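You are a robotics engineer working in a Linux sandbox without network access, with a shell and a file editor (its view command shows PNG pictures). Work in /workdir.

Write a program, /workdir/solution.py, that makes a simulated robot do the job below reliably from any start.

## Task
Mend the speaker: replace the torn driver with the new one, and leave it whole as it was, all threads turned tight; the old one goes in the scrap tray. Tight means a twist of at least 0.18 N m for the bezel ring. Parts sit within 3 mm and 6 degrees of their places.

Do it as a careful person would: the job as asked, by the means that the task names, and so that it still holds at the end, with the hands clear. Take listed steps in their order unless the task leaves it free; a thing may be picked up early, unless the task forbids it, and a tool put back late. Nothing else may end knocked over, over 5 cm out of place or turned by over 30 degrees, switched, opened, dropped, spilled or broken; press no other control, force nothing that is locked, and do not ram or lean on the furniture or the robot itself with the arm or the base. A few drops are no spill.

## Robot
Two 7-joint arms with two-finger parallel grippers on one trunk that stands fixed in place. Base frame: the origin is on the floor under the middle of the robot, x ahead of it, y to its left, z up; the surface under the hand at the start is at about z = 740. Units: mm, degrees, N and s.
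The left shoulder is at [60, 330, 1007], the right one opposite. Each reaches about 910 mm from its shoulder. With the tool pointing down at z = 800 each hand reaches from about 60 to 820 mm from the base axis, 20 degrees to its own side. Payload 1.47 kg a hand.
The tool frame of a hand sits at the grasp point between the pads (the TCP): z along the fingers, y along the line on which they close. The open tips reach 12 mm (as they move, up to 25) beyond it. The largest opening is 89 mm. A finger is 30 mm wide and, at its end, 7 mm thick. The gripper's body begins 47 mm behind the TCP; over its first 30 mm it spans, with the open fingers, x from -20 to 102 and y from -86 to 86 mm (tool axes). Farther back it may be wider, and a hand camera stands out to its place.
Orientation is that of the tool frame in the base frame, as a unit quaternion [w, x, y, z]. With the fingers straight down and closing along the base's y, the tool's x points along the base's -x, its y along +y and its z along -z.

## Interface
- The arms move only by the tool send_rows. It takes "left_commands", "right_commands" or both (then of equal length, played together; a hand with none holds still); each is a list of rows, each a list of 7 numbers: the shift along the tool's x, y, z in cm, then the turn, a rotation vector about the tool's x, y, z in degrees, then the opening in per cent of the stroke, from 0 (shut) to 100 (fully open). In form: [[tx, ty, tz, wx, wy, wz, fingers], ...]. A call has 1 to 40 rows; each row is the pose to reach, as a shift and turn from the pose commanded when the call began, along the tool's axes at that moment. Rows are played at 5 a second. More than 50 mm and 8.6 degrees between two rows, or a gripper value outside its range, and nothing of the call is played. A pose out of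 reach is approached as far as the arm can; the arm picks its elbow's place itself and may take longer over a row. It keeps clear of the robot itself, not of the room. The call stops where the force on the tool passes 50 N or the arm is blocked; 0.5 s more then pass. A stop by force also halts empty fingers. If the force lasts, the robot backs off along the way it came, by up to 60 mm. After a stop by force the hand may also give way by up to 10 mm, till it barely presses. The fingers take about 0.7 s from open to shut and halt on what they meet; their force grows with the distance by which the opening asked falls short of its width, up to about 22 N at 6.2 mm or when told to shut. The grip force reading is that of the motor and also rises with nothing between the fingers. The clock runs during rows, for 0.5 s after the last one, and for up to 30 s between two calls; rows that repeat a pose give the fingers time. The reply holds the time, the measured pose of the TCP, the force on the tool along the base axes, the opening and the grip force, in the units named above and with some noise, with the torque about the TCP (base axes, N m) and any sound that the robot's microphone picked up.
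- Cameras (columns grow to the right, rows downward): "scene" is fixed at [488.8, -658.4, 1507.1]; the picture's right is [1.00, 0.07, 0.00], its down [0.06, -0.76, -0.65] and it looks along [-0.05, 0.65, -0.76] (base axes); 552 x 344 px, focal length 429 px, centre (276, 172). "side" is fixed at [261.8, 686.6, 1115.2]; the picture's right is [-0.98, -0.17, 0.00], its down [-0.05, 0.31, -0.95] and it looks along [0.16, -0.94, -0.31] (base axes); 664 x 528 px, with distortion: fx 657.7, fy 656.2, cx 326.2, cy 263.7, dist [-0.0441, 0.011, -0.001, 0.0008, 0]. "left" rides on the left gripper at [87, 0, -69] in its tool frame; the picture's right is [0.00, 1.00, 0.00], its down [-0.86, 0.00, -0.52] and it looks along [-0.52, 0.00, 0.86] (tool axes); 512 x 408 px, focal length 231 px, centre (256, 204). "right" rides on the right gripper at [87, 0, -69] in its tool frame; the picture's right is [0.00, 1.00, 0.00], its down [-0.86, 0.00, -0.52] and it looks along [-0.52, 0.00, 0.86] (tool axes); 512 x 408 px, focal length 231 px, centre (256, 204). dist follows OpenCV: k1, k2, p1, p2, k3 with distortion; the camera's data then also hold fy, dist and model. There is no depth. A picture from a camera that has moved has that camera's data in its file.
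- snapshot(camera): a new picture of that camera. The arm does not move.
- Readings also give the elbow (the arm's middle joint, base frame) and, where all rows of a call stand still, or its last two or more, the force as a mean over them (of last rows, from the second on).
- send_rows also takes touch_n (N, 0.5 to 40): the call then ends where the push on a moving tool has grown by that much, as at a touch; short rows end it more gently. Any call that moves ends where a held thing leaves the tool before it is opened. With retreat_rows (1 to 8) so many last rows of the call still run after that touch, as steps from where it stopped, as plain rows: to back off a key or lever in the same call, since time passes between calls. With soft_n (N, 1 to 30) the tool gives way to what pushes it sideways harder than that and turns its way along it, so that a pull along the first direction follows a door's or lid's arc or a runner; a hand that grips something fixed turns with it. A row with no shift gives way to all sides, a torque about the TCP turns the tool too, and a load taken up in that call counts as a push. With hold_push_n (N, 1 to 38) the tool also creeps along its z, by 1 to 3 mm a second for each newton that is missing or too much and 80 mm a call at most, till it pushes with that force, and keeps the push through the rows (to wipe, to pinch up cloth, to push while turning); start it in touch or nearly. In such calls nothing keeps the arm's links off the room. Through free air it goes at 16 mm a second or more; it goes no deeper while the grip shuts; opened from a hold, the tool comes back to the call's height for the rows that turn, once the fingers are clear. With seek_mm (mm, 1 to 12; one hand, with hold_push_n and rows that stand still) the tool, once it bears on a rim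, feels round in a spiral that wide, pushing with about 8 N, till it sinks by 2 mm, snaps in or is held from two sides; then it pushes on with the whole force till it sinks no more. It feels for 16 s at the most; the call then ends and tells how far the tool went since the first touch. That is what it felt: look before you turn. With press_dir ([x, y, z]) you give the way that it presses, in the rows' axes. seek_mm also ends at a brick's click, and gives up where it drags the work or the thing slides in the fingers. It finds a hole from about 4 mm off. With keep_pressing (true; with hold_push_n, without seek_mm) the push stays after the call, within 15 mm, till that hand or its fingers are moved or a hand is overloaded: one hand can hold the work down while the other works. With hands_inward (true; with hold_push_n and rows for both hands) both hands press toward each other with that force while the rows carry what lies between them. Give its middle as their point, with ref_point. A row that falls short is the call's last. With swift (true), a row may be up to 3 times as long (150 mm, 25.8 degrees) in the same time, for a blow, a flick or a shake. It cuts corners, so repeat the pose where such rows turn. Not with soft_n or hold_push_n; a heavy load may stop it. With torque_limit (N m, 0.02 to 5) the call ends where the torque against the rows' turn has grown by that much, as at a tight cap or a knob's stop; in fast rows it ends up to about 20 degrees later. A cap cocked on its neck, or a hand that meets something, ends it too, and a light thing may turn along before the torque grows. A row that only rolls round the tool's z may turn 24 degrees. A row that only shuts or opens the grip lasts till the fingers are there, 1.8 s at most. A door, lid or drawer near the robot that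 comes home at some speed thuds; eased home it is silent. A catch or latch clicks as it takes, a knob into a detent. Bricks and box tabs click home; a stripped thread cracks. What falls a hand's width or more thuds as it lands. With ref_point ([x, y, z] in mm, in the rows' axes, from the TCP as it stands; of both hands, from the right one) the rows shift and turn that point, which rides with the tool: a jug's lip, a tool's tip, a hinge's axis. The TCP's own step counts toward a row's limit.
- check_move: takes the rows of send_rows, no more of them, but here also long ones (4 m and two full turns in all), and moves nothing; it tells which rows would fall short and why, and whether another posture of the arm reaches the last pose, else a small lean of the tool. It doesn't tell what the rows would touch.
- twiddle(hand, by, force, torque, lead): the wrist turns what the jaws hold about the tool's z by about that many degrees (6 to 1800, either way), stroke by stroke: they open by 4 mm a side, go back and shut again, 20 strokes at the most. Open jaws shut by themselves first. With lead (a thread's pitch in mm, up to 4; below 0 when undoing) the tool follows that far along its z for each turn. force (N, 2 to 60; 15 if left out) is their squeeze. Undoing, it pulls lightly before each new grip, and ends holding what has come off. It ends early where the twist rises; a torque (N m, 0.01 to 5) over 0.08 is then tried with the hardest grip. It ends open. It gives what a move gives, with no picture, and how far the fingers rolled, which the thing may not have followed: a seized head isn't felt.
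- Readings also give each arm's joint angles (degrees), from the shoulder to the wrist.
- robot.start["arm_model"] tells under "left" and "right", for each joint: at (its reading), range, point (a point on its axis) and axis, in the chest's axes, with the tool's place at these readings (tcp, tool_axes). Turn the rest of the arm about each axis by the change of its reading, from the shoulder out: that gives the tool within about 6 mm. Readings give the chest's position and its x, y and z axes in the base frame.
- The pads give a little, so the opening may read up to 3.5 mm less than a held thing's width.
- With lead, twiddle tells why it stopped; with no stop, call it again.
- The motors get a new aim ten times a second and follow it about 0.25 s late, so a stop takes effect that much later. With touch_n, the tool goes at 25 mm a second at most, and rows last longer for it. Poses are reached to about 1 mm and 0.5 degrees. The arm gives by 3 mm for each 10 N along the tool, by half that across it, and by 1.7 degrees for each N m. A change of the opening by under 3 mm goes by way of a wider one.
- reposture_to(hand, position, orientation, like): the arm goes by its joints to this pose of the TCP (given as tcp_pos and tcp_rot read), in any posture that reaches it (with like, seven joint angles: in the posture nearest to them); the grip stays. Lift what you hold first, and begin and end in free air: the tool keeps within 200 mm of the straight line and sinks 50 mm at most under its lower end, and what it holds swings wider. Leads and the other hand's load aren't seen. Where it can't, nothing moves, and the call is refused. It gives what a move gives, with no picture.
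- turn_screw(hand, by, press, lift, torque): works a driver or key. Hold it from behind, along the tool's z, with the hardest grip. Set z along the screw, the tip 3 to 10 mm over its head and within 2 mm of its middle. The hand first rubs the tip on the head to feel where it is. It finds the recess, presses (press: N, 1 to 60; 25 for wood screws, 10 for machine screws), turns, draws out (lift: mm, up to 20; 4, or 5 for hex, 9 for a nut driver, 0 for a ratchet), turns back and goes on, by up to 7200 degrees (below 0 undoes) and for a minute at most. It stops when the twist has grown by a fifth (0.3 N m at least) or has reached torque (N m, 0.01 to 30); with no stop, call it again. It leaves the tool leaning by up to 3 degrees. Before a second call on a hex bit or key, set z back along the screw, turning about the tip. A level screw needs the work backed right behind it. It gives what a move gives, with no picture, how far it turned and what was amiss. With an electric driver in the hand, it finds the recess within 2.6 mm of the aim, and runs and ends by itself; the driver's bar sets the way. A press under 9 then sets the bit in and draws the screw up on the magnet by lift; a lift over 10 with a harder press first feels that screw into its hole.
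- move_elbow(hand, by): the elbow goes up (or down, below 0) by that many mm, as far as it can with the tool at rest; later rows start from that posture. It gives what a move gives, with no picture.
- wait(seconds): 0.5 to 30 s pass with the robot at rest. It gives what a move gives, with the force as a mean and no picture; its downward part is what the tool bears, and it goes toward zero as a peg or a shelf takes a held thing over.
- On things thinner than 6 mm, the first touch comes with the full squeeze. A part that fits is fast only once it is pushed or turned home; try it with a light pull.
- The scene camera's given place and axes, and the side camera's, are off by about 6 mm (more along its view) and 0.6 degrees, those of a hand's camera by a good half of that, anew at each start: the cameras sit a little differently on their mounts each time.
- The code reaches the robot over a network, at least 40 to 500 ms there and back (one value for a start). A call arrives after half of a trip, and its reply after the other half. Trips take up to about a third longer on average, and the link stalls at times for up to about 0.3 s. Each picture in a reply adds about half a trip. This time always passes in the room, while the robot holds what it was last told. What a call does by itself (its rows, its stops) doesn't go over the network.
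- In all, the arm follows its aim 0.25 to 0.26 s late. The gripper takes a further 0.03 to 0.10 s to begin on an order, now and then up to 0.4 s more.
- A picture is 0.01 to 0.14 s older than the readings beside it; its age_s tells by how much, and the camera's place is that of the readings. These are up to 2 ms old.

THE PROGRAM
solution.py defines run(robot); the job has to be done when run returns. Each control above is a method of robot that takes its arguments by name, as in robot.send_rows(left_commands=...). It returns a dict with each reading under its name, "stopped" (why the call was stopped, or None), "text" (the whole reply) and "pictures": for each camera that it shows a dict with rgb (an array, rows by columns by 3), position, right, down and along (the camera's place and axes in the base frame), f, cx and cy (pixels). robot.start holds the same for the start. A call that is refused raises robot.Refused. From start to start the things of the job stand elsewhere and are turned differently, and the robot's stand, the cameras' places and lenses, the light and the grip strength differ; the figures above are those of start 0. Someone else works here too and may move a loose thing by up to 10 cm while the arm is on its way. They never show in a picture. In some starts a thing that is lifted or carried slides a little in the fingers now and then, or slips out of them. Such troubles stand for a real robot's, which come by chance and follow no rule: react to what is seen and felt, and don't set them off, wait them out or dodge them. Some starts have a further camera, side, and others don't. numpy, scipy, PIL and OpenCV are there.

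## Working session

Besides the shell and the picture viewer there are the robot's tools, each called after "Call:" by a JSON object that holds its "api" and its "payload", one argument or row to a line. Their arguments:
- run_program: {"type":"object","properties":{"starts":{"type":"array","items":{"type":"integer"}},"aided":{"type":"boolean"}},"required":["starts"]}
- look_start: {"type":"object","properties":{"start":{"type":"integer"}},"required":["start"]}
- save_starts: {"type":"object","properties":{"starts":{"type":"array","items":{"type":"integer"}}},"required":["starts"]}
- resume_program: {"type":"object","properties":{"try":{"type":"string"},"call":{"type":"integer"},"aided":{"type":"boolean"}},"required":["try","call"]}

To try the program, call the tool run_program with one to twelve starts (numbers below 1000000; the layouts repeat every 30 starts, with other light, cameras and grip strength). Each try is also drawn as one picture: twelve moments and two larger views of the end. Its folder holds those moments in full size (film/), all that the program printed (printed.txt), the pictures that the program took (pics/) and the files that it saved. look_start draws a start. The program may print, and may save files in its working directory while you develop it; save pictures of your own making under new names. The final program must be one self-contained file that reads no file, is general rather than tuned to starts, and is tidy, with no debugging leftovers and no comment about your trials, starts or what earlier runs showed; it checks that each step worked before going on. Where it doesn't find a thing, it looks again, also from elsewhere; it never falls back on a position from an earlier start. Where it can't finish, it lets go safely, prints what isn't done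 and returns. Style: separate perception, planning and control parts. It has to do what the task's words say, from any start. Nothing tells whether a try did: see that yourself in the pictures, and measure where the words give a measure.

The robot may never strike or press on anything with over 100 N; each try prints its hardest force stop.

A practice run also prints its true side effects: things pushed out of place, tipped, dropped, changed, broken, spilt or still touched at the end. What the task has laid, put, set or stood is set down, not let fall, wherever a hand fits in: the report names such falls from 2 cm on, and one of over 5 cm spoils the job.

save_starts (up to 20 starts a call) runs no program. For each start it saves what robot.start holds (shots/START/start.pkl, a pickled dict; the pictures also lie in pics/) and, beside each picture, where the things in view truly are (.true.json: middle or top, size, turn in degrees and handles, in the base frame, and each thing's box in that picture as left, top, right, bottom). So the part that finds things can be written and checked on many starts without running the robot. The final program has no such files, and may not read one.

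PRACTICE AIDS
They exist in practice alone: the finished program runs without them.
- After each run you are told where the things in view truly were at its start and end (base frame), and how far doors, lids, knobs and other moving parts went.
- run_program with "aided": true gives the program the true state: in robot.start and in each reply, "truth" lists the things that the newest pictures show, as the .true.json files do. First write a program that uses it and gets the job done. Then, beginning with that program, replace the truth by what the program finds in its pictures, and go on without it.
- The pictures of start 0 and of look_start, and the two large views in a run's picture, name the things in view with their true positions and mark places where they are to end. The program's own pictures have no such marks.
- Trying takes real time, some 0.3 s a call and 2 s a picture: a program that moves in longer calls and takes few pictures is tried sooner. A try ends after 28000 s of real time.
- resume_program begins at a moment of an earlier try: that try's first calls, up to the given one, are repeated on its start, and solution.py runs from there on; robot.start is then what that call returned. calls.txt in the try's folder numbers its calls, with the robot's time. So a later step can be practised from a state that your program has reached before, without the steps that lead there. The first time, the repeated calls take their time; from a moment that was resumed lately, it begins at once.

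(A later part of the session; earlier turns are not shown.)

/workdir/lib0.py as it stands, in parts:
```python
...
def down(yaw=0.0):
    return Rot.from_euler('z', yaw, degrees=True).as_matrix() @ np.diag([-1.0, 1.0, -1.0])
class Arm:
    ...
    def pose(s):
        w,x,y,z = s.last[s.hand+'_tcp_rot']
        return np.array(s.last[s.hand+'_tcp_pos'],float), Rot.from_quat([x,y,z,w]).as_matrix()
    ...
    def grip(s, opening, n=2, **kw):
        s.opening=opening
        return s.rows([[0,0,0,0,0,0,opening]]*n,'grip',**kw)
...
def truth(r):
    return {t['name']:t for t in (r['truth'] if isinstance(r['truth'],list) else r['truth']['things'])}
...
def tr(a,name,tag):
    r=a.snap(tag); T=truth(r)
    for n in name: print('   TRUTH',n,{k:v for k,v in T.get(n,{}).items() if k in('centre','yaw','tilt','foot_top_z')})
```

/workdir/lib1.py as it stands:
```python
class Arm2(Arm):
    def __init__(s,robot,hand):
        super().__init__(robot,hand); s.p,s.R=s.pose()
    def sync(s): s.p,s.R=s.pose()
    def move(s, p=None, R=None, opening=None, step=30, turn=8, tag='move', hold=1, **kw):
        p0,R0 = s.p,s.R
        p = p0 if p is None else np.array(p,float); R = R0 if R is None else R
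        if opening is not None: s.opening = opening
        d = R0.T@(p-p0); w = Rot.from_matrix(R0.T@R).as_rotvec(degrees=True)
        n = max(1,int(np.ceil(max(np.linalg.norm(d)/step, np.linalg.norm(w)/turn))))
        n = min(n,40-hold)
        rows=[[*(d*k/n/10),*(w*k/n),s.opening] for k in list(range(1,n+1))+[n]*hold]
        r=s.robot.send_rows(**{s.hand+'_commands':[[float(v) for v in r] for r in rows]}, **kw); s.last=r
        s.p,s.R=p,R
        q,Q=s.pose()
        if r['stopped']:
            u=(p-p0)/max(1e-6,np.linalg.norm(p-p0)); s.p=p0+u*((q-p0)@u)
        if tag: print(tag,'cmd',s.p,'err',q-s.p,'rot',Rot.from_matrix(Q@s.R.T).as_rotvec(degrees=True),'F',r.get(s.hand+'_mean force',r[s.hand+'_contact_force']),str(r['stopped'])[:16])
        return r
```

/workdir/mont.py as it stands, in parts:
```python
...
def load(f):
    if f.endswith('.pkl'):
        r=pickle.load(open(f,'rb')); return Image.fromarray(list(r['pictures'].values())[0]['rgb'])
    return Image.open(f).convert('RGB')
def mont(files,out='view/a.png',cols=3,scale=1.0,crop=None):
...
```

```bash
cd /workdir; cat runs/006_start0/printed.txt | sed -E "s/'//g; s/stop=None//; s/foot_top_z/z/; s/  +/ /g" | cut -c1-190 | head -45
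```

```text
move cmd [510.5 -60. 880. ] err [0.3 0.5 0.1] rot [0.11 0. 0. ] F [0.04, 0.02, -0.54] None
move cmd [510.5 -60. 868. ] err [ 0.6 0.5 -0.9] rot [0. 0.11 0. ] F [-0.03, 0.16, -0.28] None
move cmd [510.5 -60. 868. ] err [ 0.6 0.6 -0.8] rot [0. 0.11 0. ] F [-0.08, 0.0, -0.3] None
move cmd [511. -60. 868.] err [ 0.1 0.6 -0.9] rot [0. 0.11 0. ] F [0.0, 0.9, 0.0] None
move cmd [511.5 -60. 868. ] err [ 0.8 0.5 -0.1] rot [0. 0.11 0. ] F [0.1, -0.1, 0.3] None
move cmd [511. -60. 868.] err [1.3 0.4 0. ] rot [0. 0.11 0. ] F [0.6, -0.5, -0.6] None
move cmd [510.5 -60. 868. ] err [0.7 0.4 0.1] rot [0. 0.11 0. ] F [-0.3, 0.6, -0.4] None
move cmd [510.5 -59.5 868. ] err [ 0.7 -0.1 0. ] rot [0. 0.11 0. ] F [1.1, 0.6, -0.2] None
move cmd [510.5 -59. 868. ] err [ 0.7 0.4 -0.1] rot [0. 0.11 0. ] F [-0.1, 0.0, -0.6] None
move cmd [510.5 -60. 868. ] err [ 0.6 0.4 -0.1] rot [0. 0.11 0. ] F [-0.1, 0.9, 0.1] None
pre cmd [510.5 -60. 862. ] err [0.6 0.1 0. ] rot [0. 0.11 0. ] F [-0.5, 0.6, -1.0] None
TOUCH cmd [510.5 -60. 838.5] err [1.2 0.1 0. ] rot [-0.11 0.11 0. ] F [0.7, 0.6, 1.0] stopped in row 1
 [[510.0, -60.0, 826.0], [509.0, -60.0, 828.0], [510.0, -59.0, 810.0]] [-0.05, -0.01, 0.05]
pre cmd [510.5 -59.2 862. ] err [ 0.8 1. -0.1] rot [0. 0.11 0. ] F [0.1, 0.6, -0.3] None
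TOUCH cmd [510.5 -59.2 859. ] err [1.1 1.1 0. ] rot [-0.11 0.11 0. ] F [0.5, -0.3, 0.2] stopped in row 4
 [[510.0, -58.0, 847.0], [509.0, -60.0, 828.0], [510.0, -59.0, 810.0]] [-0.04, 0.01, 0.02]
pre cmd [510.5 -58.4 862. ] err [1.2 0.5 0.5] rot [0. 0.11 0. ] F [-0.2, -0.1, -0.2] None
TOUCH cmd [510.5 -58.4 859. ] err [1.4 0.4 0. ] rot [0. 0.11 0. ] F [1.1, -0.2, 0.8] stopped in row 5
 [[510.0, -58.0, 847.0], [510.0, -59.0, 828.0], [510.0, -59.0, 810.0]] [0.01, 0.02, -0.01]
pre cmd [510.5 -57.6 862. ] err [ 1. -0.5 0. ] rot [0. 0.11 0. ] F [-0.1, 0.0, -0.2] None
TOUCH cmd [510.5 -57.6 859.1] err [ 1.2 -0.2 0. ] rot [0. 0.11 0. ] F [0.3, 0.9, 0.0] stopped in row 4
 [[510.0, -58.0, 847.0], [510.0, -59.0, 828.0], [510.0, -59.0, 810.0]] [-0.03, 0.0, 0.01]
pre cmd [509.5 -60. 862. ] err [ 0.4 -0.5 0.4] rot [0. 0.11 0. ] F [-0.3, -0.7, -0.3] None
TOUCH cmd [509.5 -60. 838.8] err [1.9 0.3 0. ] rot [-0.11 0.11 0. ] F [0.6, -0.5, -0.5] stopped in row 1
 [[510.0, -60.0, 826.0], [510.0, -60.0, 828.0], [510.0, -59.0, 810.0]] [0.0, 0.0, 0.0]
pre cmd [508.5 -60. 862. ] err [ 1. 0.9 -0.7] rot [0. 0.11 0. ] F [0.4, 0.5, 0.0] None
TOUCH cmd [508.5 -60. 842.2] err [1.6 0.7 0. ] rot [0. 0.11 0. ] F [0.1, -0.4, 0.5] stopped in row 1
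 [[508.0, -60.0, 830.0], [509.0, -60.0, 828.0], [509.0, -60.0, 810.0]] [-0.02, -0.03, 0.02]
pre cmd [510.5 -61. 862. ] err [ 2.1 0.6 -0.3] rot [0. 0.11 0. ] F [-0.1, -0.1, -0.2] None
TOUCH cmd [510.5 -61. 858.9] err [1.8 0.5 0. ] rot [0. 0.11 0. ] F [-0.1, 0.5, 1.1] stopped in row 5
 [[511.0, -60.0, 847.0], [509.0, -60.0, 828.0], [509.0, -60.0, 810.0]] [0.03, 0.04, 0.01]
pre cmd [510.5 -62. 862. ] err [0.6 1.3 0.1] rot [0. 0.11 0. ] F [-0.4, 0.0, -0.6] None
TOUCH cmd [510.5 -62. 859.2] err [1. 0.3 0. ] rot [0. 0.11 0. ] F [0.0, 0.0, 0.8] stopped in row 4
 [[510.0, -61.0, 847.0], [509.0, -59.0, 828.0], [509.0, -60.0, 810.0]] [-0.02, 0.01, -0.01]
pre cmd [511.5 -60. 862. ] err [ 0.2 0.8 -0.2] rot [0. 0.11 0. ] F [-0.6, 0.2, -0.1] None
TOUCH cmd [511.5 -60. 859.3] err [1.5 0.6 0. ] rot [0. 0.11 0. ] F [0.3, 0.6, 0.5] stopped in row 5
 [[511.0, -59.0, 847.0], [510.0, -59.0, 828.0], [509.0, -60.0, 810.0]] [-0.02, 0.0, 0.01]
pre cmd [510.5 -60. 862. ] err [1.3 0.4 0. ] rot [0. 0.11 0. ] F [0.8, 0.2, -1.0] None
TOUCH cmd [510.5 -60. 859. ] err [1.7 0.1 0. ] rot [0. 0.11 0. ] F [0.3, 0.7, -0.1] stopped in row 4
 [[511.0, -60.0, 847.0], [510.0, -59.0, 828.0], [509.0, -60.0, 810.0]] [0.01, -0.01, 0.02]
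pre cmd [510.5 -60. 862. ] err [ 1.6 -0.1 0.2] rot [0. 0.11 0. ] F [0.4, -0.1, 0.3] None
TOUCH cmd [510.5 -60. 838.9] err [0.9 0.3 0. ] rot [0. 0.11 0. ] F [-0.2, -0.3, -0.8] stopped in row 1
tw: t=379.8 p=[508.5 -59.9 837.6] yaw=-180.0 z=[-0.11 -0. ] F=[0.1, 0.2, -0.2] M=[0.0, 0.01, -0.03] w=73.1 g=0.1 
 | fingers rolled: 180.0 | strokes: 2
 TRUTH bezel ring {centre: [510.0, -60.0, 825.0], yaw: 89.0, tilt: 0, z: [810.0, 840.0]}
```

```bash
cd /workdir; df -h . | tail -1; mkdir -p src; cat > src/dev_rec.py <<'E'

# ---- development recorder (not part of the final program) ----
import pickle as _pickle, cv2 as _cv2
class Recorder:
    def __init__(s, robot):
        s.robot, s.start, s.Refused = robot, robot.start, robot.Refused
        s.shots, s.last, s.tag, s.truth, s.n = [], robot.start, 'start', {}, 0
        s._truth(robot.start)
    def _truth(s, r):
        t = r.get('truth')
        s.seen = {}
        if t:
            s.seen = {x['name']: x for x in (t if isinstance(t, list) else t['things'])}
            s.truth.update(s.seen)
    def __getattr__(s, name):
        f = getattr(s.robot, name)
        def call(**kw):
            s.n += 1
            r = f(**kw)
            if name == 'snapshot':
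                s._truth(r)
                for cam, p in r['pictures'].items():
                    q = dict(p); q['rgb'] = _cv2.imencode('.png', p['rgb'])[1].tobytes()
                    s.shots.append(dict(n=s.n, tag=s.tag, cam=cam, pic=q, truth=dict(s.seen),
                        state={k: v for k, v in s.last.items() if k not in ('pictures', 'text', 'truth', 'arm_model')}))
            elif 'time_s' in r:
                s.last = r
                if r['stopped'] and 'changed by as much' not in r['stopped']: print('   [%d %s] STOP' % (s.n, name), r['stopped'][:200])
                for k in r:
                    if 'sound' in k or 'heard' in k: print('   [%d] SOUND' % s.n, k, r[k])
            return r
        return call
    def save(s): _pickle.dump(s.shots, open('shots.pkl', 'wb'))
E
cat > exp.py <<'E'
class Lost(Exception): pass
def run(robot):
    rec=Recorder(robot)
    try: job(rec)
    finally: rec.save()
def job(robot):
    P=lambda xy,z: np.array([xy[0],xy[1],z],float)
    A={h:Arm2(robot,h) for h in ('left','right')}
    for a in A.values(): a.log=lambda t:None
    def mv(a,p,yaw=0,**k):
        k.setdefault('tag','')
        r=a.move(p,down(yaw),**k)
        if r['stopped'] and 'touch_n' not in k:
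            a.sync(); raise Lost(r['stopped'])
        if not r['stopped'] and np.linalg.norm(a.pose()[0]-p)>6: print('SHORT',a.hand,p,a.pose()[0],r['text'][-200:]); a.sync(); raise Lost('short')
    def snap(a,tag,name=None):
        robot.tag=tag; robot.snapshot(camera=a.hand)
        if name:
            t=robot.seen.get(name)
            if t: print(f'{robot.n} t={robot.last["time_s"]}',tag,name,t['centre'],'tilt',t['tilt'],'rel',np.array(t['centre'])-a.pose()[0],'w',a.last[a.hand+'_gripper_width'])
            else: print(tag,name,'unseen')
    xy=lambda n: np.array(robot.truth[n]['centre'][:2])
    c=xy('bezel ring'); R,L=A['right'],A['left']
    park={'left':P((300,450),1020),'right':P((300,-450),1020)}
    def calib(a,s):
        mv(a,P(c,930)); snap(a,'cal'); mv(a,P(c,865),hold=2); snap(a,'cal')
        for y in (90,179): mv(a,P(c,865),s*y,hold=2); snap(a,'cal')
        mv(a,P(c,880),s*90); mv(a,P(c,880))
    def pick(a,name,z,high):
        p=xy(name); mv(a,P(p,max(a.p[2],high))); mv(a,P(p,z+45),opening=90); snap(a,'pre '+name,name); 
        if np.linalg.norm(xy(name)-p)>3: print('MOVED',name,p,xy(name)); return pick(a,name,z,high)
        mv(a,P(p,z+15),opening=85 if 'ring' in name else 70,hold=2); snap(a,'pre2 '+name,name)
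        if np.linalg.norm(xy(name)-p)>3: print('MOVED2',name,p,xy(name)); mv(a,P(p,z+45)); return pick(a,name,z,high)
        mv(a,P(p,z),step=8); a.grip(0,2); snap(a,'grip '+name,name)
    def carry(a,name,to,z,high):
        mv(a,P(a.p,high),step=12); snap(a,'held '+name,name)
        mv(a,P(to,high)); mv(a,P(to,z+8),step=20,hold=2); snap(a,'held '+name,name)
        t=robot.truth[name]; off=(np.array(t['centre'])-a.pose()[0])[:2]
        if np.linalg.norm(off)>1.5: mv(a,P(to-off,z+8))
        mv(a,P(a.p,z-4),step=1.5,touch_n=2.5)
    def release(a,name,high):
        a.grip(80 if 'ring' in name else 66,2); mv(a,P(a.p,a.p[2]+35),step=12,hold=2); snap(a,'set '+name,name); mv(a,P(a.p,high))
    a=R
    try:
        mv(L,P((380,c[1]+250),1020)); snap(L,'survey'); mv(R,P((380,c[1]-150),1020)); snap(R,'survey')
        mv(R,park['right']); calib(L,1); mv(L,P(c,930)); mv(L,park['left']); calib(R,-1)
        d=xy('driver'); spots=[]
        for o in [(-105,-10),(-100,-100),(-20,-150),(-110,-190),(-30,-250),(-120,-280)]:
            if np.linalg.norm(c+o-d)>95 and np.linalg.norm(c+o-xy('scrap tray'))>135: spots.append(c+o)
        mv(R,P(c,833),opening=85,step=10); R.grip(0,2)
        for k in range(4):
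            R.last=robot.twiddle(hand='right',by=-1500,force=25,lead=-2); print('tw',R.pose()[0],R.last['fingers rolled'],R.last['right_joint angles'][6])
            if R.last['stopped']: break
        R.sync(); R.opening=0; snap(R,'off','bezel ring')
        yaw=np.degrees(np.arctan2(-R.R[1,0],-R.R[0,0])); yaw=yaw-360 if R.last['right_joint angles'][6]>0 and yaw>0 else yaw
        mv(R,P(c,868),yaw,step=8); mv(R,P(c,868),yaw/2); mv(R,P(c,868),0)
        carry(R,'bezel ring',spots[1],768,868); release(R,'bezel ring',880)
        pick(R,'round grille',848.7,880); carry(R,'round grille',spots[0],764.7,860); release(R,'round grille',880)
        mv(R,park['right']); a=L; mv(L,P(c,930))
        pick(L,'torn driver',840.7,880); t=xy('scrap tray'); carry(L,'torn driver',t,788.7,872); print('tray moved',xy('scrap tray')-t); release(L,'torn driver',900); mv(L,park['left']); a=R
        mv(R,P(c,900)); snap(R,'empty')
        pick(R,'driver',784.7,880); carry(R,'driver',c,840.7,872); release(R,'driver',880)
        pick(R,'round grille',764.7,880); carry(R,'round grille',xy('driver'),848.7,860); release(R,'round grille',880)
        pick(R,'bezel ring',768,880); carry(R,'bezel ring',xy('round grille'),856,868)
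        if R.last['stopped']: print('ring on grille',R.pose()[0])
        mv(R,P(R.p,834),step=1.5,touch_n=2.5); snap(R,'seated','bezel ring')
        if R.p[2]>845: raise Lost('ring high')
        for k in range(4):
            R.last=robot.twiddle(hand='right',by=1500,force=20,lead=2,torque=0.3); print('tw',R.pose()[0],R.last['fingers rolled'])
            if R.last['stopped']: break
        R.sync(); R.move(P(c,880),opening=90,tag=''); snap(R,'done','bezel ring')
    except Lost as e:
        print('LOST',e,robot.n,a.pose()[0]); snap(a,'lost'); robot.wait(seconds=3); a.sync(); a.move(P(a.p,930),opening=100,tag=''); snap(a,'lost')
        print({n:(t['centre'],t['tilt']) for n,t in robot.seen.items() if 'centre' in t})
E
cat lib0.py lib1.py src/dev_rec.py exp.py > solution.py
```

```text
/dev/vda        252G  1.6G   80G   2% /
```

Call:
{"api": "run_program", "payload": {
  "starts": [1,2,3,4,5,6,7,8],
  "aided": true
}}

```text
start 1: the program ran to its end; ended at 372 s after 145 calls; force stops 0; side effects: none; picture: runs/007_start1/film.png
truly, at the start (base frame, mm): driver middle [391.0, -256.0, 754.0], turned -47.0 degrees; round grille middle [460.0, -60.0, 828.0], turned -90.0 degrees; bezel ring middle [460.0, -60.0, 820.0], turned -90.0 degrees; torn driver middle [460.0, -60.0, 810.0], turned -90.0 degrees; can scrap top [347.0, 73.0, 744.0], turned -92.0 degrees; scrap tray middle [347.0, 73.0, 752.0], turned -92.0 degrees; leaflet middle [638.0, -132.0, 873.0], turned -83.0 degrees
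truly, at the end (base frame, mm): driver middle [459.0, -61.0, 810.0], turned -47.0 degrees; round grille middle [352.0, -80.0, 752.0], turned -76.0 degrees; bezel ring middle [353.0, -81.0, 755.0], turned 110.0 degrees; torn driver middle [346.0, 74.0, 758.0], turned -90.0 degrees; can scrap top [347.0, 73.0, 744.0], turned -92.0 degrees; leaflet middle [638.0, -132.0, 873.0], turned -83.0 degrees; scrap tray middle [347.0, 73.0, 752.0], turned -92.0 degrees
.1] w 62.0
73 t=246.8 grip torn driver torn driver [460.0, -60.0, 810.0] tilt 0 rel [ -0.1   0.2 -29.6] w 47.9
75 t=249.4 held torn driver torn driver [460.0, -61.0, 841.0] tilt 0 rel [ -0.2   0.1 -29.9] w 47.9
78 t=255.0 held torn driver torn driver [348.0, 74.0, 765.0] tilt 0 rel [ -0.1  -0.3 -29.8] w 47.9
tray moved [0. 0.]
82 t=262.1 set torn driver torn driver [346.0, 74.0, 758.0] tilt 0 rel [ -0.4  -0.2 -62.6] w 58.5
89 t=278.7 pre driver driver [391.0, -256.0, 754.0] tilt 0 rel [  0.5   2.1 -71.8] w 80.1
91 t=281.2 pre2 driver driver [391.0, -256.0, 754.0] tilt 0 rel [  0.9   2.1 -43. ] w 61.9
94 t=286.3 grip driver driver [391.0, -257.0, 754.0] tilt 0 rel [  1.4   0.7 -29.3] w 47.8
96 t=290.0 held driver driver [391.0, -259.0, 842.0] tilt 0 rel [  1.7  -0.3 -29. ] w 47.8
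99 t=295.5 held driver driver [460.0, -62.0, 818.0] tilt 0 rel [  1.9   0.4 -28.5] w 47.8
104 t=304.2 set driver driver [459.0, -61.0, 810.0] tilt 0 rel [  2.5   1.7 -63.2] w 58.8
108 t=310.3 pre round grille round grille [356.0, -71.0, 744.0] tilt 0 rel [  2.1   1.8 -64. ] w 79.7
110 t=312.9 pre2 round grille round grille [356.0, -71.0, 744.0] tilt 0 rel [  2.3   3.3 -35. ] w 62.6
113 t=317.1 grip round grille round grille [356.0, -72.0, 744.0] tilt 0 rel [  2.5   0.4 -20.4] w 48.1
115 t=320.9 held round grille round grille [356.0, -74.0, 840.0] tilt 0 rel [  2.   -0.2 -20. ] w 48.1
118 t=325.5 held round grille round grille [459.0, -63.0, 837.0] tilt 0 rel [  1.9  -0.4 -20.5] w 48.1
123 t=334.3 set round grille round grille [458.0, -62.0, 828.0] tilt 0 rel [  2.2   1.3 -54.6] w 59.2
127 t=340.8 pre bezel ring bezel ring [361.0, -160.0, 755.0] tilt 0 rel [  1.3   4.1 -57.9] w 80.1
129 t=343.4 pre2 bezel ring bezel ring [361.0, -160.0, 755.0] tilt 0 rel [  0.2   3.1 -25.2] w 75.4
132 t=348.5 grip bezel ring bezel ring [361.0, -163.0, 755.0] tilt 0 rel [  1.3  -0.3 -11.3] w 58.8
134 t=352.4 held bezel ring bezel ring [360.0, -164.0, 857.0] tilt 0 rel [  0.8  -0.2 -11.7] w 58.8
137 t=357.3 held bezel ring bezel ring [459.0, -63.0, 854.0] tilt 0 rel [  1.6  -0.1 -11.3] w 58.8
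ring on grille [454.9 -63.  858. ]
141 t=363.7 seated bezel ring [456.0, -63.0, 847.0] tilt 0 rel [  1.3   0.2 -10.9] w 58.8
LOST ring high 141 [454.7 -63.2 857.9]
{'driver': ([459.0, -61.0, 810.0], 0), 'round grille': ([352.0, -80.0, 752.0], 161), 'bezel ring': ([353.0, -81.0, 755.0], 180), 'torn driver': ([346.0, 74.0, 758.0], 0), 'leaflet': ([638.0, -132.0, 873.0], 0), 'scrap tray': ([347.0, 73.0, 752.0], 0)}

start 2: the program ran to its end; ended at 290 s after 143 calls; force stops 0; side effects: none; picture: runs/007_start2/film.png
truly, at the start (base frame, mm): driver middle [410.0, -220.0, 754.0], turned -54.0 degrees; round grille middle [460.0, -10.0, 828.0], turned -90.0 degrees; bezel ring middle [460.0, -10.0, 820.0], turned -90.0 degrees; torn driver middle [460.0, -10.0, 810.0], turned -90.0 degrees; can scrap top [486.0, 171.0, 744.0], turned -88.0 degrees; scrap tray middle [486.0, 171.0, 752.0], turned -88.0 degrees; leaflet middle [703.0, -134.0, 873.0], turned -98.0 degrees
truly, at the end (base frame, mm): driver middle [460.0, -10.0, 810.0], turned -55.0 degrees; round grille middle [460.0, -10.0, 828.0], turned -100.0 degrees; bezel ring middle [460.0, -10.0, 826.0], turned -94.0 degrees; torn driver middle [487.0, 172.0, 758.0], turned -90.0 degrees; can scrap top [486.0, 171.0, 744.0], turned -88.0 degrees; scrap tray middle [486.0, 171.0, 752.0], turned -88.0 degrees; leaflet middle [703.0, -134.0, 873.0], turned -98.0 degrees
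0.3 -45.4] w 62.2
73 t=200.1 grip torn driver torn driver [460.0, -10.0, 810.0] tilt 0 rel [  0.3   0.4 -30. ] w 48.0
75 t=201.8 held torn driver torn driver [461.0, -9.0, 841.0] tilt 0 rel [  0.1   0.6 -30.7] w 48.0
78 t=206.4 held torn driver torn driver [487.0, 171.0, 766.0] tilt 0 rel [  0.7   0.  -30.1] w 48.0
tray moved [0. 0.]
82 t=212.1 set torn driver torn driver [487.0, 172.0, 758.0] tilt 0 rel [ -0.4  -0.3 -64.7] w 58.7
89 t=225.8 pre driver driver [410.0, -220.0, 754.0] tilt 0 rel [ -1.7  -0.2 -73.5] w 79.8
91 t=227.4 pre2 driver driver [410.0, -220.0, 754.0] tilt 0 rel [ -2.7   0.1 -44.4] w 61.8
94 t=230.2 grip driver driver [410.0, -219.0, 754.0] tilt 0 rel [ -1.    0.2 -29.6] w 48.0
96 t=232.9 held driver driver [411.0, -219.0, 843.0] tilt 0 rel [ -0.5   0.2 -29.5] w 48.0
99 t=237.2 held driver driver [459.0, -9.0, 820.0] tilt 0 rel [ -1.2   0.2 -29.4] w 48.0
103 t=242.7 set driver driver [461.0, -9.0, 810.0] tilt 0 rel [ -0.2   0.5 -65. ] w 58.8
107 t=247.3 pre round grille round grille [356.0, -20.0, 744.0] tilt 0 rel [ -1.5  -1.7 -64. ] w 79.6
109 t=248.8 pre2 round grille round grille [356.0, -20.0, 744.0] tilt 0 rel [ -0.6  -1.2 -35.4] w 61.5
112 t=251.9 grip round grille round grille [356.0, -20.0, 744.0] tilt 0 rel [ -0.5  -0.4 -20.2] w 47.9
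114 t=254.7 held round grille round grille [357.0, -18.0, 840.0] tilt 0 rel [ -1.    0.  -20.2] w 47.5
117 t=258.0 held round grille round grille [461.0, -7.0, 838.0] tilt 0 rel [ -0.7   0.1 -19.6] w 47.5
121 t=263.6 set round grille round grille [462.0, -9.0, 828.0] tilt 0 rel [  0.6  -0.5 -55. ] w 58.5
125 t=268.4 pre bezel ring bezel ring [360.0, -111.0, 755.0] tilt 0 rel [ -0.7   1.1 -57.8] w 79.6
127 t=270.0 pre2 bezel ring bezel ring [360.0, -111.0, 755.0] tilt 0 rel [ -1.2  -0.2 -28.6] w 75.5
130 t=273.3 grip bezel ring bezel ring [360.0, -111.0, 755.0] tilt 0 rel [ -0.9  -0.4 -12.5] w 58.8
132 t=276.3 held bezel ring bezel ring [360.0, -110.0, 855.0] tilt 0 rel [ -0.9  -0.2 -12.6] w 58.8
135 t=279.7 held bezel ring bezel ring [463.0, -8.0, 852.0] tilt 0 rel [ -1.9   0.3 -12.3] w 58.8
ring on grille [465.4  -8.3 859.5]
139 t=284.1 seated bezel ring [464.0, -9.0, 847.0] tilt 0 rel [ -1.1   0.1 -12.4] w 58.8
LOST ring high 139 [465.1  -9.1 859.4]
{'driver': ([460.0, -10.0, 810.0], 0), 'round grille': ([460.0, -10.0, 828.0], 0), 'bezel ring': ([460.0, -10.0, 826.0], 0), 'torn driver': ([487.0, 172.0, 758.0], 0), 'scrap tray': ([486.0, 171.0, 752.0], 0), 'leaflet': ([703.0, -134.0, 873.0], 0)}

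start 3: the program ran to its end; ended at 33 s after 21 calls; force stops 0; side effects: none; picture: runs/007_start3/film.png
truly, at the start (base frame, mm): driver middle [324.0, -27.0, 754.0], turned 122.0 degrees; round grille middle [410.0, 90.0, 828.0], turned -90.0 degrees; bezel ring middle [410.0, 90.0, 820.0], turned -90.0 degrees; torn driver middle [410.0, 90.0, 810.0], turned -90.0 degrees; can scrap top [306.0, 324.0, 744.0], turned -86.0 degrees; leaflet middle [675.0, 178.0, 873.0], turned -84.0 degrees; scrap tray middle [306.0, 324.0, 752.0], turned -86.0 degrees
truly, at the end (base frame, mm): driver middle [324.0, -27.0, 754.0], turned 122.0 degrees; round grille middle [410.0, 90.0, 828.0], turned -90.0 degrees; bezel ring middle [410.0, 90.0, 820.0], turned -90.0 degrees; torn driver middle [410.0, 90.0, 810.0], turned -90.0 degrees; can scrap top [306.0, 324.0, 744.0], turned -86.0 degrees; spider ring middle [320.0, -450.0, 746.0], turned -90.0 degrees; voice coil middle [310.0, -570.0, 769.0], turned -90.0 degrees; woofer cone middle [480.0, -500.0, 755.0], turned -90.0 degrees; woofer frame middle [417.0, -740.0, 782.0], turned -90.0 degrees; leaflet middle [675.0, 178.0, 873.0], turned -84.0 degrees
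SHORT left [ 300.  450. 1020.] [ 552.4 -137.6  994. ] right_elbow: [-108.5, -515.9, 1165.6]
left joints allow a turn about the tool's z of: [220.0, -130.0]
chest position: [0.1, 0.2, 1007.1]
chest axes: [[1.0, 0.0, 0.0], [0.0, 1.0, 0.0], [0.0, 0.0, 1.0]]
LOST short 17 [ 299.8 -450.6 1020.9]
{'driver': ([324.0, -27.0, 754.0], 0), 'round grille': ([410.0, 90.0, 828.0], 0), 'bezel ring': ([410.0, 90.0, 820.0], 0), 'torn driver': ([410.0, 90.0, 810.0], 0), 'spider ring': ([320.0, -450.0, 746.0], 0), 'voice coil': ([310.0, -570.0, 769.0], 0), 'woofer cone': ([480.0, -500.0, 755.0], 0), 'woofer frame': ([417.0, -740.0, 782.0], 0), 'leaflet': ([675.0, 178.0, 873.0], 0)}

start 4: the program ran to its end; ended at 375 s after 144 calls; force stops 0; side effects: none; picture: runs/007_start4/film.png
truly, at the start (base frame, mm): driver middle [514.0, -113.0, 754.0], turned 143.0 degrees; round grille middle [460.0, 40.0, 828.0], turned -90.0 degrees; bezel ring middle [460.0, 40.0, 820.0], turned -90.0 degrees; torn driver middle [460.0, 40.0, 810.0], turned -90.0 degrees; can scrap top [466.0, 280.0, 744.0], turned -86.0 degrees; scrap tray middle [466.0, 280.0, 752.0], turned -86.0 degrees; leaflet middle [736.0, -25.0, 873.0], turned -84.0 degrees; spider ring middle [370.0, -500.0, 746.0], turned -90.0 degrees
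truly, at the end (base frame, mm): driver middle [460.0, 40.0, 810.0], turned 136.0 degrees; round grille middle [460.0, 40.0, 828.0], turned -90.0 degrees; bezel ring middle [460.0, 40.0, 820.0], turned -91.0 degrees; torn driver middle [466.0, 280.0, 758.0], turned -90.0 degrees; can scrap top [466.0, 280.0, 744.0], turned -86.0 degrees; scrap tray middle [466.0, 280.0, 752.0], turned -86.0 degrees; leaflet middle [736.0, -25.0, 873.0], turned -84.0 degrees
  0.3  -0.3 -45.9] w 61.8
73 t=224.7 grip torn driver torn driver [460.0, 40.0, 810.0] tilt 0 rel [ -0.4  -0.4 -31.2] w 47.6
75 t=226.3 held torn driver torn driver [460.0, 40.0, 840.0] tilt 0 rel [ -0.7   0.3 -31.8] w 47.6
78 t=230.8 held torn driver torn driver [465.0, 280.0, 766.0] tilt 0 rel [ -0.7  -0.1 -31.5] w 47.6
tray moved [0. 0.]
82 t=235.9 set torn driver torn driver [466.0, 280.0, 758.0] tilt 0 rel [ -0.1   0.  -65.8] w 58.9
89 t=247.9 pre driver driver [514.0, -113.0, 754.0] tilt 0 rel [ -0.1  -1.2 -74.5] w 80.3
91 t=249.2 pre2 driver driver [514.0, -113.0, 754.0] tilt 0 rel [  0.7  -0.8 -44.4] w 62.4
94 t=252.3 grip driver driver [514.0, -113.0, 754.0] tilt 0 rel [  0.2   0.  -29. ] w 48.1
96 t=254.8 held driver driver [514.0, -113.0, 842.0] tilt 0 rel [  0.4   0.3 -28.8] w 48.1
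99 t=258.4 held driver driver [460.0, 39.0, 817.0] tilt 0 rel [  0.5  -0.1 -29.7] w 47.2
103 t=263.5 set driver driver [460.0, 40.0, 810.0] tilt 0 rel [  0.9   0.  -63.7] w 58.3
107 t=267.7 pre round grille round grille [356.0, 29.0, 744.0] tilt 0 rel [  0.9   2.1 -66.4] w 80.4
109 t=269.0 pre2 round grille round grille [356.0, 29.0, 744.0] tilt 0 rel [  1.2   1.2 -36.5] w 62.3
112 t=272.1 grip round grille round grille [355.0, 28.0, 744.0] tilt 0 rel [  0.    0.2 -21.3] w 48.2
114 t=274.6 held round grille round grille [356.0, 29.0, 839.0] tilt 0 rel [  0.6   0.2 -21.8] w 48.2
117 t=277.6 held round grille round grille [460.0, 41.0, 836.0] tilt 0 rel [  0.1   0.2 -20.7] w 48.2
121 t=282.7 set round grille round grille [460.0, 40.0, 828.0] tilt 0 rel [  1.1   0.3 -55.6] w 58.6
125 t=287.0 pre bezel ring bezel ring [349.0, -2.0, 755.0] tilt 0 rel [ -9.4  59.9 -57. ] w 80.2
MOVED bezel ring [358. -61.] [349.  -2.]
128 t=289.9 pre bezel ring bezel ring [349.0, -2.0, 755.0] tilt 0 rel [  1.1   2.4 -58.3] w 80.2
130 t=291.3 pre2 bezel ring bezel ring [349.0, -2.0, 755.0] tilt 0 rel [  1.6   2.1 -27.7] w 76.0
133 t=294.0 grip bezel ring bezel ring [349.0, -3.0, 755.0] tilt 0 rel [  0.5   0.2 -13. ] w 58.2
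135 t=296.8 held bezel ring bezel ring [348.0, -3.0, 856.0] tilt 0 rel [  0.3  -0.5 -12.8] w 58.2
138 t=299.8 held bezel ring bezel ring [460.0, 39.0, 850.0] tilt 0 rel [  0.2  -0.5 -13.4] w 58.2
141 t=304.8 seated bezel ring [460.0, 40.0, 826.0] tilt 0 rel [  0.3  -0.2 -13.4] w 58.2
   [142 twiddle] STOP the twist at the wrist rose to the torque asked for
tw [459.   39.5 834.3] 1080.0
144 t=375.2 done bezel ring [460.0, 40.0, 820.0] tilt 0 rel [ -0.6   0.8 -59.4] w 79.7

start 5: the program ran to its end; ended at 332 s after 145 calls; force stops 0; side effects: none; picture: runs/007_start5/film.png
truly, at the start (base frame, mm): driver middle [423.0, -263.0, 754.0], turned -140.0 degrees; round grille middle [410.0, 40.0, 828.0], turned -90.0 degrees; bezel ring middle [410.0, 40.0, 820.0], turned -90.0 degrees; torn driver middle [410.0, 40.0, 810.0], turned -90.0 degrees; can scrap top [349.0, 270.0, 744.0], turned -99.0 degrees; scrap tray middle [349.0, 270.0, 752.0], turned -99.0 degrees; leaflet middle [711.0, -25.0, 873.0], turned -102.0 degrees
truly, at the end (base frame, mm): driver middle [411.0, 40.0, 810.0], turned -139.0 degrees; round grille middle [418.0, 37.0, 828.0], turned -89.0 degrees; bezel ring middle [418.0, 36.0, 830.0], turned -94.0 degrees; torn driver middle [349.0, 270.0, 758.0], turned -95.0 degrees; can scrap top [349.0, 270.0, 744.0], turned -99.0 degrees; scrap tray middle [349.0, 270.0, 752.0], turned -99.0 degrees; leaflet middle [711.0, -25.0, 873.0], turned -102.0 degrees
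el [  0.2   0.3 -47. ] w 62.4
73 t=218.8 grip torn driver torn driver [410.0, 40.0, 810.0] tilt 0 rel [ -0.4   0.2 -31.7] w 48.0
75 t=221.2 held torn driver torn driver [410.0, 40.0, 840.0] tilt 0 rel [ -0.6   0.1 -31.9] w 48.0
78 t=226.7 held torn driver torn driver [350.0, 269.0, 764.0] tilt 1 rel [  0.1  -0.5 -32.7] w 47.7
tray moved [0. 0.]
82 t=233.0 set torn driver torn driver [349.0, 270.0, 758.0] tilt 0 rel [  0.    0.2 -68.5] w 58.8
89 t=248.6 pre driver driver [423.0, -263.0, 754.0] tilt 0 rel [ -3.6   1.2 -77.3] w 80.1
91 t=250.8 pre2 driver driver [423.0, -263.0, 754.0] tilt 0 rel [ -1.5   1.7 -46.6] w 62.2
94 t=254.5 grip driver driver [423.0, -264.0, 754.0] tilt 0 rel [ -1.8   0.3 -30.9] w 48.1
96 t=257.9 held driver driver [423.0, -263.0, 841.0] tilt 0 rel [ -2.    0.3 -31.6] w 48.1
99 t=263.6 held driver driver [411.0, 40.0, 819.0] tilt 0 rel [ -2.2   0.5 -31.4] w 48.1
104 t=271.3 set driver driver [411.0, 40.0, 810.0] tilt 0 rel [ -3.4   1.7 -67.5] w 58.5
108 t=276.9 pre round grille round grille [304.0, 30.0, 744.0] tilt 0 rel [ -1.5  -0.2 -66.4] w 79.6
110 t=279.1 pre2 round grille round grille [304.0, 30.0, 744.0] tilt 0 rel [ -0.6  -0.3 -36. ] w 61.6
113 t=283.4 grip round grille round grille [304.0, 29.0, 744.0] tilt 0 rel [ -1.3  -0.6 -20.3] w 48.0
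115 t=286.8 held round grille round grille [305.0, 29.0, 841.0] tilt 0 rel [ -0.7  -0.2 -19.9] w 48.0
118 t=290.9 held round grille round grille [411.0, 39.0, 837.0] tilt 0 rel [ -1.5   0.5 -20.3] w 48.0
123 t=298.9 set round grille round grille [413.0, 39.0, 828.0] tilt 0 rel [ -1.5  -0.9 -55.3] w 58.9
127 t=304.8 pre bezel ring bezel ring [311.0, -59.0, 755.0] tilt 0 rel [ -3.1   0.  -57.3] w 80.2
129 t=307.0 pre2 bezel ring bezel ring [311.0, -59.0, 755.0] tilt 0 rel [ -4.6   0.7 -27.5] w 76.0
132 t=311.2 grip bezel ring bezel ring [311.0, -59.0, 755.0] tilt 0 rel [ -3.3   0.2 -13.3] w 58.5
134 t=314.8 held bezel ring bezel ring [310.0, -60.0, 851.0] tilt 0 rel [ -3.3  -0.2 -17.1] w 58.5
137 t=319.1 held bezel ring bezel ring [412.0, 39.0, 847.0] tilt 0 rel [ -3.3   0.4 -16.9] w 58.5
ring on grille [418.7  38.  863.6]
141 t=324.0 seated bezel ring [415.0, 38.0, 846.0] tilt 1 rel [ -3.5  -0.2 -17.1] w 58.5
LOST ring high 141 [418.5  38.2 863.1]
{'driver': ([411.0, 40.0, 810.0], 0), 'round grille': ([418.0, 37.0, 828.0], 0), 'bezel ring': ([418.0, 36.0, 830.0], 28), 'torn driver': ([349.0, 270.0, 758.0], 0), 'scrap tray': ([349.0, 270.0, 752.0], 0), 'leaflet': ([711.0, -25.0, 873.0], 0)}

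start 6: the program ran to its end; ended at 237 s after 100 calls; force stops 0; side effects: none; picture: runs/007_start6/film.png
truly, at the start (base frame, mm): driver middle [467.0, -173.0, 754.0], turned -88.0 degrees; round grille middle [410.0, -60.0, 828.0], turned -90.0 degrees; bezel ring middle [410.0, -60.0, 820.0], turned -90.0 degrees; torn driver middle [410.0, -60.0, 810.0], turned -90.0 degrees; can scrap top [439.0, 151.0, 744.0], turned -51.0 degrees; leaflet middle [691.0, -97.0, 873.0], turned -94.0 degrees; scrap tray middle [439.0, 151.0, 752.0], turned -51.0 degrees
truly, at the end (base frame, mm): driver middle [470.0, -152.0, 760.0], turned -73.0 degrees; round grille middle [306.0, -71.0, 744.0], turned -90.0 degrees; bezel ring middle [310.0, -161.0, 755.0], turned -90.0 degrees; torn driver middle [437.0, 150.0, 758.0], turned -85.0 degrees; can scrap top [439.0, 151.0, 744.0], turned -51.0 degrees; leaflet middle [691.0, -97.0, 873.0], turned -94.0 degrees; scrap tray middle [439.0, 151.0, 752.0], turned -51.0 degrees
.2
   [31 twiddle] STOP it has come off its thread and is still held
tw [410.  -60.4 847. ] -180.0 -159.6
32 t=144.2 off bezel ring [410.0, -59.0, 832.0] tilt 1 rel [  0.    1.4 -15. ] w 58.7
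37 t=150.4 held bezel ring bezel ring [410.0, -61.0, 853.0] tilt 1 rel [  1.   -0.3 -14.6] w 58.7
40 t=154.8 held bezel ring bezel ring [311.0, -160.0, 760.0] tilt 1 rel [  1.3   0.  -15.1] w 58.7
44 t=160.4 set bezel ring bezel ring [310.0, -161.0, 755.0] tilt 0 rel [  0.2  -1.  -50.6] w 71.4
48 t=165.2 pre round grille round grille [410.0, -60.0, 828.0] tilt 0 rel [  0.1   1.6 -64.8] w 80.3
50 t=166.7 pre2 round grille round grille [410.0, -60.0, 828.0] tilt 0 rel [  0.4   0.  -37.1] w 61.9
53 t=170.1 grip round grille round grille [410.0, -60.0, 828.0] tilt 0 rel [  0.7   0.  -22.3] w 48.1
55 t=171.4 held round grille round grille [410.0, -60.0, 839.0] tilt 0 rel [  0.7   0.3 -22.2] w 48.1
58 t=175.8 held round grille round grille [305.0, -71.0, 750.0] tilt 0 rel [  0.8  -0.2 -22.4] w 48.1
62 t=180.9 set round grille round grille [306.0, -71.0, 744.0] tilt 0 rel [  0.4  -0.3 -57. ] w 58.7
68 t=193.2 pre torn driver torn driver [410.0, -60.0, 810.0] tilt 0 rel [  1.6   1.7 -75.2] w 80.3
70 t=194.8 pre2 torn driver torn driver [410.0, -60.0, 810.0] tilt 0 rel [  1.2   2.3 -45.3] w 62.0
73 t=198.4 grip torn driver torn driver [410.0, -62.0, 810.0] tilt 1 rel [  1.1  -0.4 -31.4] w 47.9
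75 t=200.2 held torn driver torn driver [411.0, -62.0, 840.0] tilt 1 rel [  0.9  -0.1 -31.5] w 47.9
78 t=204.9 held torn driver torn driver [439.0, 150.0, 764.0] tilt 1 rel [  2.2  -0.4 -33.5] w 47.6
tray moved [0. 0.]
83 t=211.1 set torn driver torn driver [437.0, 150.0, 758.0] tilt 0 rel [  2.1  -1.  -68.6] w 58.7
90 t=223.7 pre driver driver [467.0, -173.0, 754.0] tilt 0 rel [ -1.   -0.1 -77.6] w 79.9
92 t=225.3 pre2 driver driver [467.0, -173.0, 754.0] tilt 0 rel [  0.1   1.4 -46.2] w 61.7
95 t=228.7 grip driver driver [467.0, -174.0, 754.0] tilt 0 rel [ -0.6  -0.3 -32.2] w 47.8
   [96 send_rows] STOP stopped in row 8 (right hand): the held thing left the tool; the commanded pose is now the measured one
LOST stopped in row 8 (right hand): the held thing left the tool; the commanded pose is now the measured one 96 [ 467.1 -173.2  849.6]
{'driver': ([470.0, -152.0, 760.0], 67), 'round grille': ([306.0, -71.0, 744.0], 0), 'bezel ring': ([310.0, -161.0, 755.0], 0), 'torn driver': ([437.0, 150.0, 758.0], 0), 'leaflet': ([691.0, -97.0, 873.0], 0), 'scrap tray': ([439.0, 151.0, 752.0], 0)}

start 7: the program ran to its end; ended at 33 s after 21 calls; force stops 0; side effects: none; picture: runs/007_start7/film.png
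truly, at the start (base frame, mm): driver middle [492.0, 123.0, 754.0], turned -105.0 degrees; round grille middle [410.0, 90.0, 828.0], turned -90.0 degrees; bezel ring middle [410.0, 90.0, 820.0], turned -90.0 degrees; torn driver middle [410.0, 90.0, 810.0], turned -90.0 degrees; can scrap top [348.0, 299.0, 744.0], turned -90.0 degrees; scrap tray middle [348.0, 299.0, 752.0], turned -90.0 degrees; leaflet middle [696.0, 62.0, 873.0], turned -73.0 degrees
truly, at the end (base frame, mm): driver middle [492.0, 123.0, 754.0], turned -105.0 degrees; round grille middle [410.0, 90.0, 828.0], turned -90.0 degrees; bezel ring middle [410.0, 90.0, 820.0], turned -90.0 degrees; torn driver middle [410.0, 90.0, 810.0], turned -90.0 degrees; can scrap top [348.0, 299.0, 744.0], turned -90.0 degrees; spider ring middle [320.0, -450.0, 746.0], turned -90.0 degrees; voice coil middle [310.0, -570.0, 769.0], turned -90.0 degrees; woofer cone middle [480.0, -500.0, 755.0], turned -90.0 degrees; leaflet middle [696.0, 62.0, 873.0], turned -73.0 degrees; woofer frame middle [416.0, -740.0, 782.0], turned -90.0 degrees
SHORT left [ 300.  450. 1020.] [ 553.1 -136.5  994.5] right_elbow: [-105.4, -522.9, 1162.7]
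left joints allow a turn about the tool's z of: [220.0, -130.0]
chest position: [0.1, 0.1, 1006.9]
chest axes: [[1.0, 0.0, 0.0], [0.0, 1.0, 0.0], [0.0, 0.0, 1.0]]
LOST short 17 [ 300.2 -450.7 1019.5]
{'driver': ([492.0, 123.0, 754.0], 0), 'round grille': ([410.0, 90.0, 828.0], 0), 'bezel ring': ([410.0, 90.0, 820.0], 0), 'torn driver': ([410.0, 90.0, 810.0], 0), 'spider ring': ([320.0, -450.0, 746.0], 0), 'voice coil': ([310.0, -570.0, 769.0], 0), 'woofer cone': ([480.0, -500.0, 755.0], 0), 'leaflet': ([696.0, 62.0, 873.0], 0), 'woofer frame': ([416.0, -740.0, 782.0], 0)}

start 8: the program ran to its end; ended at 315 s after 145 calls; force stops 0; side effects: none; picture: runs/007_start8/film.png
truly, at the start (base frame, mm): driver middle [558.0, -193.0, 754.0], turned -9.0 degrees; round grille middle [510.0, -60.0, 828.0], turned -90.0 degrees; bezel ring middle [510.0, -60.0, 820.0], turned -90.0 degrees; torn driver middle [510.0, -60.0, 810.0], turned -90.0 degrees; can scrap top [381.0, 135.0, 744.0], turned -74.0 degrees; scrap tray middle [381.0, 135.0, 752.0], turned -74.0 degrees; spider ring middle [420.0, -600.0, 746.0], turned -90.0 degrees; leaflet middle [784.0, -114.0, 873.0], turned -95.0 degrees; woofer cone middle [580.0, -650.0, 755.0], turned -90.0 degrees
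truly, at the end (base frame, mm): driver middle [510.0, -59.0, 810.0], turned -7.0 degrees; round grille middle [509.0, -59.0, 828.0], turned -90.0 degrees; bezel ring middle [510.0, -60.0, 826.0], turned -93.0 degrees; torn driver middle [381.0, 135.0, 758.0], turned -90.0 degrees; can scrap top [381.0, 135.0, 744.0], turned -74.0 degrees; leaflet middle [784.0, -114.0, 873.0], turned -95.0 degrees; scrap tray middle [381.0, 135.0, 752.0], turned -74.0 degrees
-30.2] w 47.8
75 t=213.9 held torn driver torn driver [510.0, -60.0, 841.0] tilt 0 rel [ -0.7   0.3 -30.1] w 47.8
78 t=219.1 held torn driver torn driver [381.0, 135.0, 767.0] tilt 0 rel [ -0.4  -0.6 -29.4] w 47.8
tray moved [0. 0.]
82 t=225.2 set torn driver torn driver [381.0, 135.0, 758.0] tilt 0 rel [ -0.5   0.2 -65.4] w 58.9
89 t=239.2 pre driver driver [617.0, -111.0, 754.0] tilt 0 rel [ 60.   80.6 -75.4] w 80.0
MOVED driver [ 558. -193.] [ 617. -111.]
92 t=242.9 pre driver driver [617.0, -111.0, 754.0] tilt 0 rel [  1.1  -1.3 -75.5] w 80.0
94 t=244.8 pre2 driver driver [617.0, -111.0, 754.0] tilt 0 rel [  1.8  -0.9 -45.6] w 62.2
97 t=248.4 grip driver driver [617.0, -110.0, 754.0] tilt 0 rel [  1.3  -0.2 -30.9] w 47.6
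99 t=251.6 held driver driver [616.0, -111.0, 840.0] tilt 0 rel [  0.6  -0.6 -31.2] w 47.6
102 t=255.5 held driver driver [509.0, -60.0, 817.0] tilt 0 rel [  0.6   0.  -30.9] w 47.6
106 t=261.6 set driver driver [510.0, -59.0, 810.0] tilt 0 rel [  1.4   0.2 -65.8] w 58.2
110 t=266.8 pre round grille round grille [405.0, -70.0, 744.0] tilt 0 rel [  1.9  -0.3 -66.1] w 79.7
112 t=268.8 pre2 round grille round grille [405.0, -70.0, 744.0] tilt 0 rel [  1.   -0.2 -36.5] w 62.5
115 t=272.3 grip round grille round grille [405.0, -70.0, 744.0] tilt 0 rel [  1.3  -0.2 -20.7] w 47.9
117 t=275.4 held round grille round grille [405.0, -70.0, 840.0] tilt 0 rel [  1.3  -0.3 -20.5] w 47.9
120 t=279.2 held round grille round grille [509.0, -58.0, 836.0] tilt 0 rel [  0.6   0.2 -21. ] w 47.9
124 t=285.4 set round grille round grille [510.0, -58.0, 828.0] tilt 0 rel [  1.1   0.8 -55.6] w 58.7
128 t=291.0 pre bezel ring bezel ring [411.0, -160.0, 755.0] tilt 0 rel [  1.2  -0.2 -57.7] w 80.0
130 t=293.0 pre2 bezel ring bezel ring [411.0, -160.0, 755.0] tilt 0 rel [  0.7  -0.2 -27.9] w 76.2
133 t=296.5 grip bezel ring bezel ring [411.0, -160.0, 755.0] tilt 0 rel [  0.8   0.  -12.4] w 58.8
135 t=299.9 held bezel ring bezel ring [410.0, -160.0, 854.0] tilt 0 rel [  0.4  -0.2 -12.9] w 58.8
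138 t=303.9 held bezel ring bezel ring [509.0, -57.0, 851.0] tilt 0 rel [  0.5   0.5 -12.8] w 58.8
141 t=308.3 seated bezel ring [509.0, -57.0, 839.0] tilt 0 rel [  0.6   0.5 -12.1] w 58.8
LOST ring high 141 [508.4 -57.5 851.1]
{'driver': ([510.0, -59.0, 810.0], 0), 'round grille': ([509.0, -59.0, 828.0], 0), 'bezel ring': ([510.0, -60.0, 826.0], 0), 'torn driver': ([381.0, 135.0, 758.0], 0), 'leaflet': ([784.0, -114.0, 873.0], 0), 'scrap tray': ([381.0, 135.0, 752.0], 0)}
```

```bash
cd /workdir; ls runs
```

```text
003_start0
004_start0
005_start0
006_start0
007_start1
007_start2
007_start3
007_start4
007_start5
007_start6
007_start7
007_start8
```

```bash
cd /workdir; cat > data.py <<'E'
import pickle,cv2,numpy as np,glob
from scipy.spatial.transform import Rotation as Rot
np.set_printoptions(precision=2,suppress=True,linewidth=160)
def shots(run):
    S=pickle.load(open(f'/workdir/runs/{run}/shots.pkl','rb'))
    for s in S:
        s['pic']['rgb']=cv2.imdecode(np.frombuffer(s['pic']['rgb'],np.uint8),1)
        h=s['cam']
        if h in('left','right'):
            w,x,y,z=s['state'][h+'_tcp_rot']; s['R']=Rot.from_quat([x,y,z,w]).as_matrix(); s['p']=np.array(s['state'][h+'_tcp_pos'])
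    return S
E
python3 -c "
from data import *; from mont import *
for s in shots('007_start3'):
    print(s['n'],s['tag'],s['cam'],s['p'],round(np.degrees(np.arctan2(-s['R'][1,0],-s['R'][0,0]))),s['state']['left_joint angles'])
for r in ['007_start1','007_start4']:
  for s in shots(r)[2:10:2]:
    P=s['pic']; print(s['R'].T@(P['position']-s['p']), (s['R'].T@P['along'])*100,(s['R'].T@P['right'])*100,P['f'],P['age_s'])
ims=[]
for r in [1,2,4,5,6,8]:
    S=shots(f'007_start{r}')
    ims+=[[s for s in S if s['tag']=='cal'][5]['pic']['rgb'],[s for s in S if s['tag']=='held bezel ring'][1]['pic']['rgb'],[s for s in S if s['tag']=='set bezel ring'][0]['pic']['rgb'],[s for s in S if s['tag']=='set round grille'][0]['pic']['rgb'],[s for s in S if s['tag']=='held round grille'][-1]['pic']['rgb'],[s for s in S if s['tag']=='held torn driver'][-1]['pic']['rgb']]
mont(ims,cols=6,crop=(136,130,376,350))
"
```

```text
2 survey left [ 380.3  339.3 1020. ] 0 [-64.4, -49.4, 44.6, 134.6, 32.4, 85.8, 145.7]
4 survey right [ 379.1  -60.2 1019.1] 0 [-64.5, -49.3, 44.7, 134.5, 32.3, 85.9, 145.7]
7 cal left [410.2  88.9 929.4] 0 [-59.4, -55.6, 75.0, 125.4, 53.8, 81.2, 173.5]
9 cal left [410.2  90.3 865.4] 0 [-61.2, -56.9, 83.7, 130.2, 60.3, 73.6, 171.1]
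11 cal left [409.4  89.4 864.7] 14 [-72.7, -102.9, 67.8, 128.0, 86.9, 115.1, 175.3]
13 cal left [409.3  89.2 864.9] 14 [-72.8, -102.7, 67.8, 127.9, 86.9, 115.2, 175.2]
18 lost right [ 299.6 -450.3 1021.3] 0 [-124.1, -69.6, 83.8, 23.0, 87.5, 111.2, 46.5]
21 lost right [ 298.9 -450.8  929.2] 0 [-124.1, -69.6, 83.8, 23.1, 87.5, 111.2, 46.5]
[ 86.9    0.34 -70.  ] [-51.68  -0.17  85.61] [  0.05 100.     0.23] 230.6 0.087
[ 87.    0.1 -69.6] [-51.76   0.01  85.55] [ -0.18 100.    -0.12] 230.6 0.09
[ 86.5    0.06 -70.5 ] [-51.68   0.2   85.61] [  0.02 100.    -0.21] 230.6 0.092
[ 87.     0.1  -70.45] [-51.68   0.03  85.6 ] [  0.04 100.    -0.01] 230.6 0.096
[ 86.9   0.1 -69.7] [-51.64   0.11  85.63] [  0.13 100.    -0.06] 230.6 0.123
[ 86.5    0.2  -69.72] [-51.57   0.15  85.67] [  0.12 100.    -0.1 ] 230.6 0.122
[ 86.3   -0.03 -70.5 ] [-51.6    0.02  85.66] [  0.01 100.    -0.02] 230.6 0.099
[ 86.6   0.8 -70.5] [-51.61  -0.13  85.65] [  0.01 100.     0.15] 230.6 0.102
```

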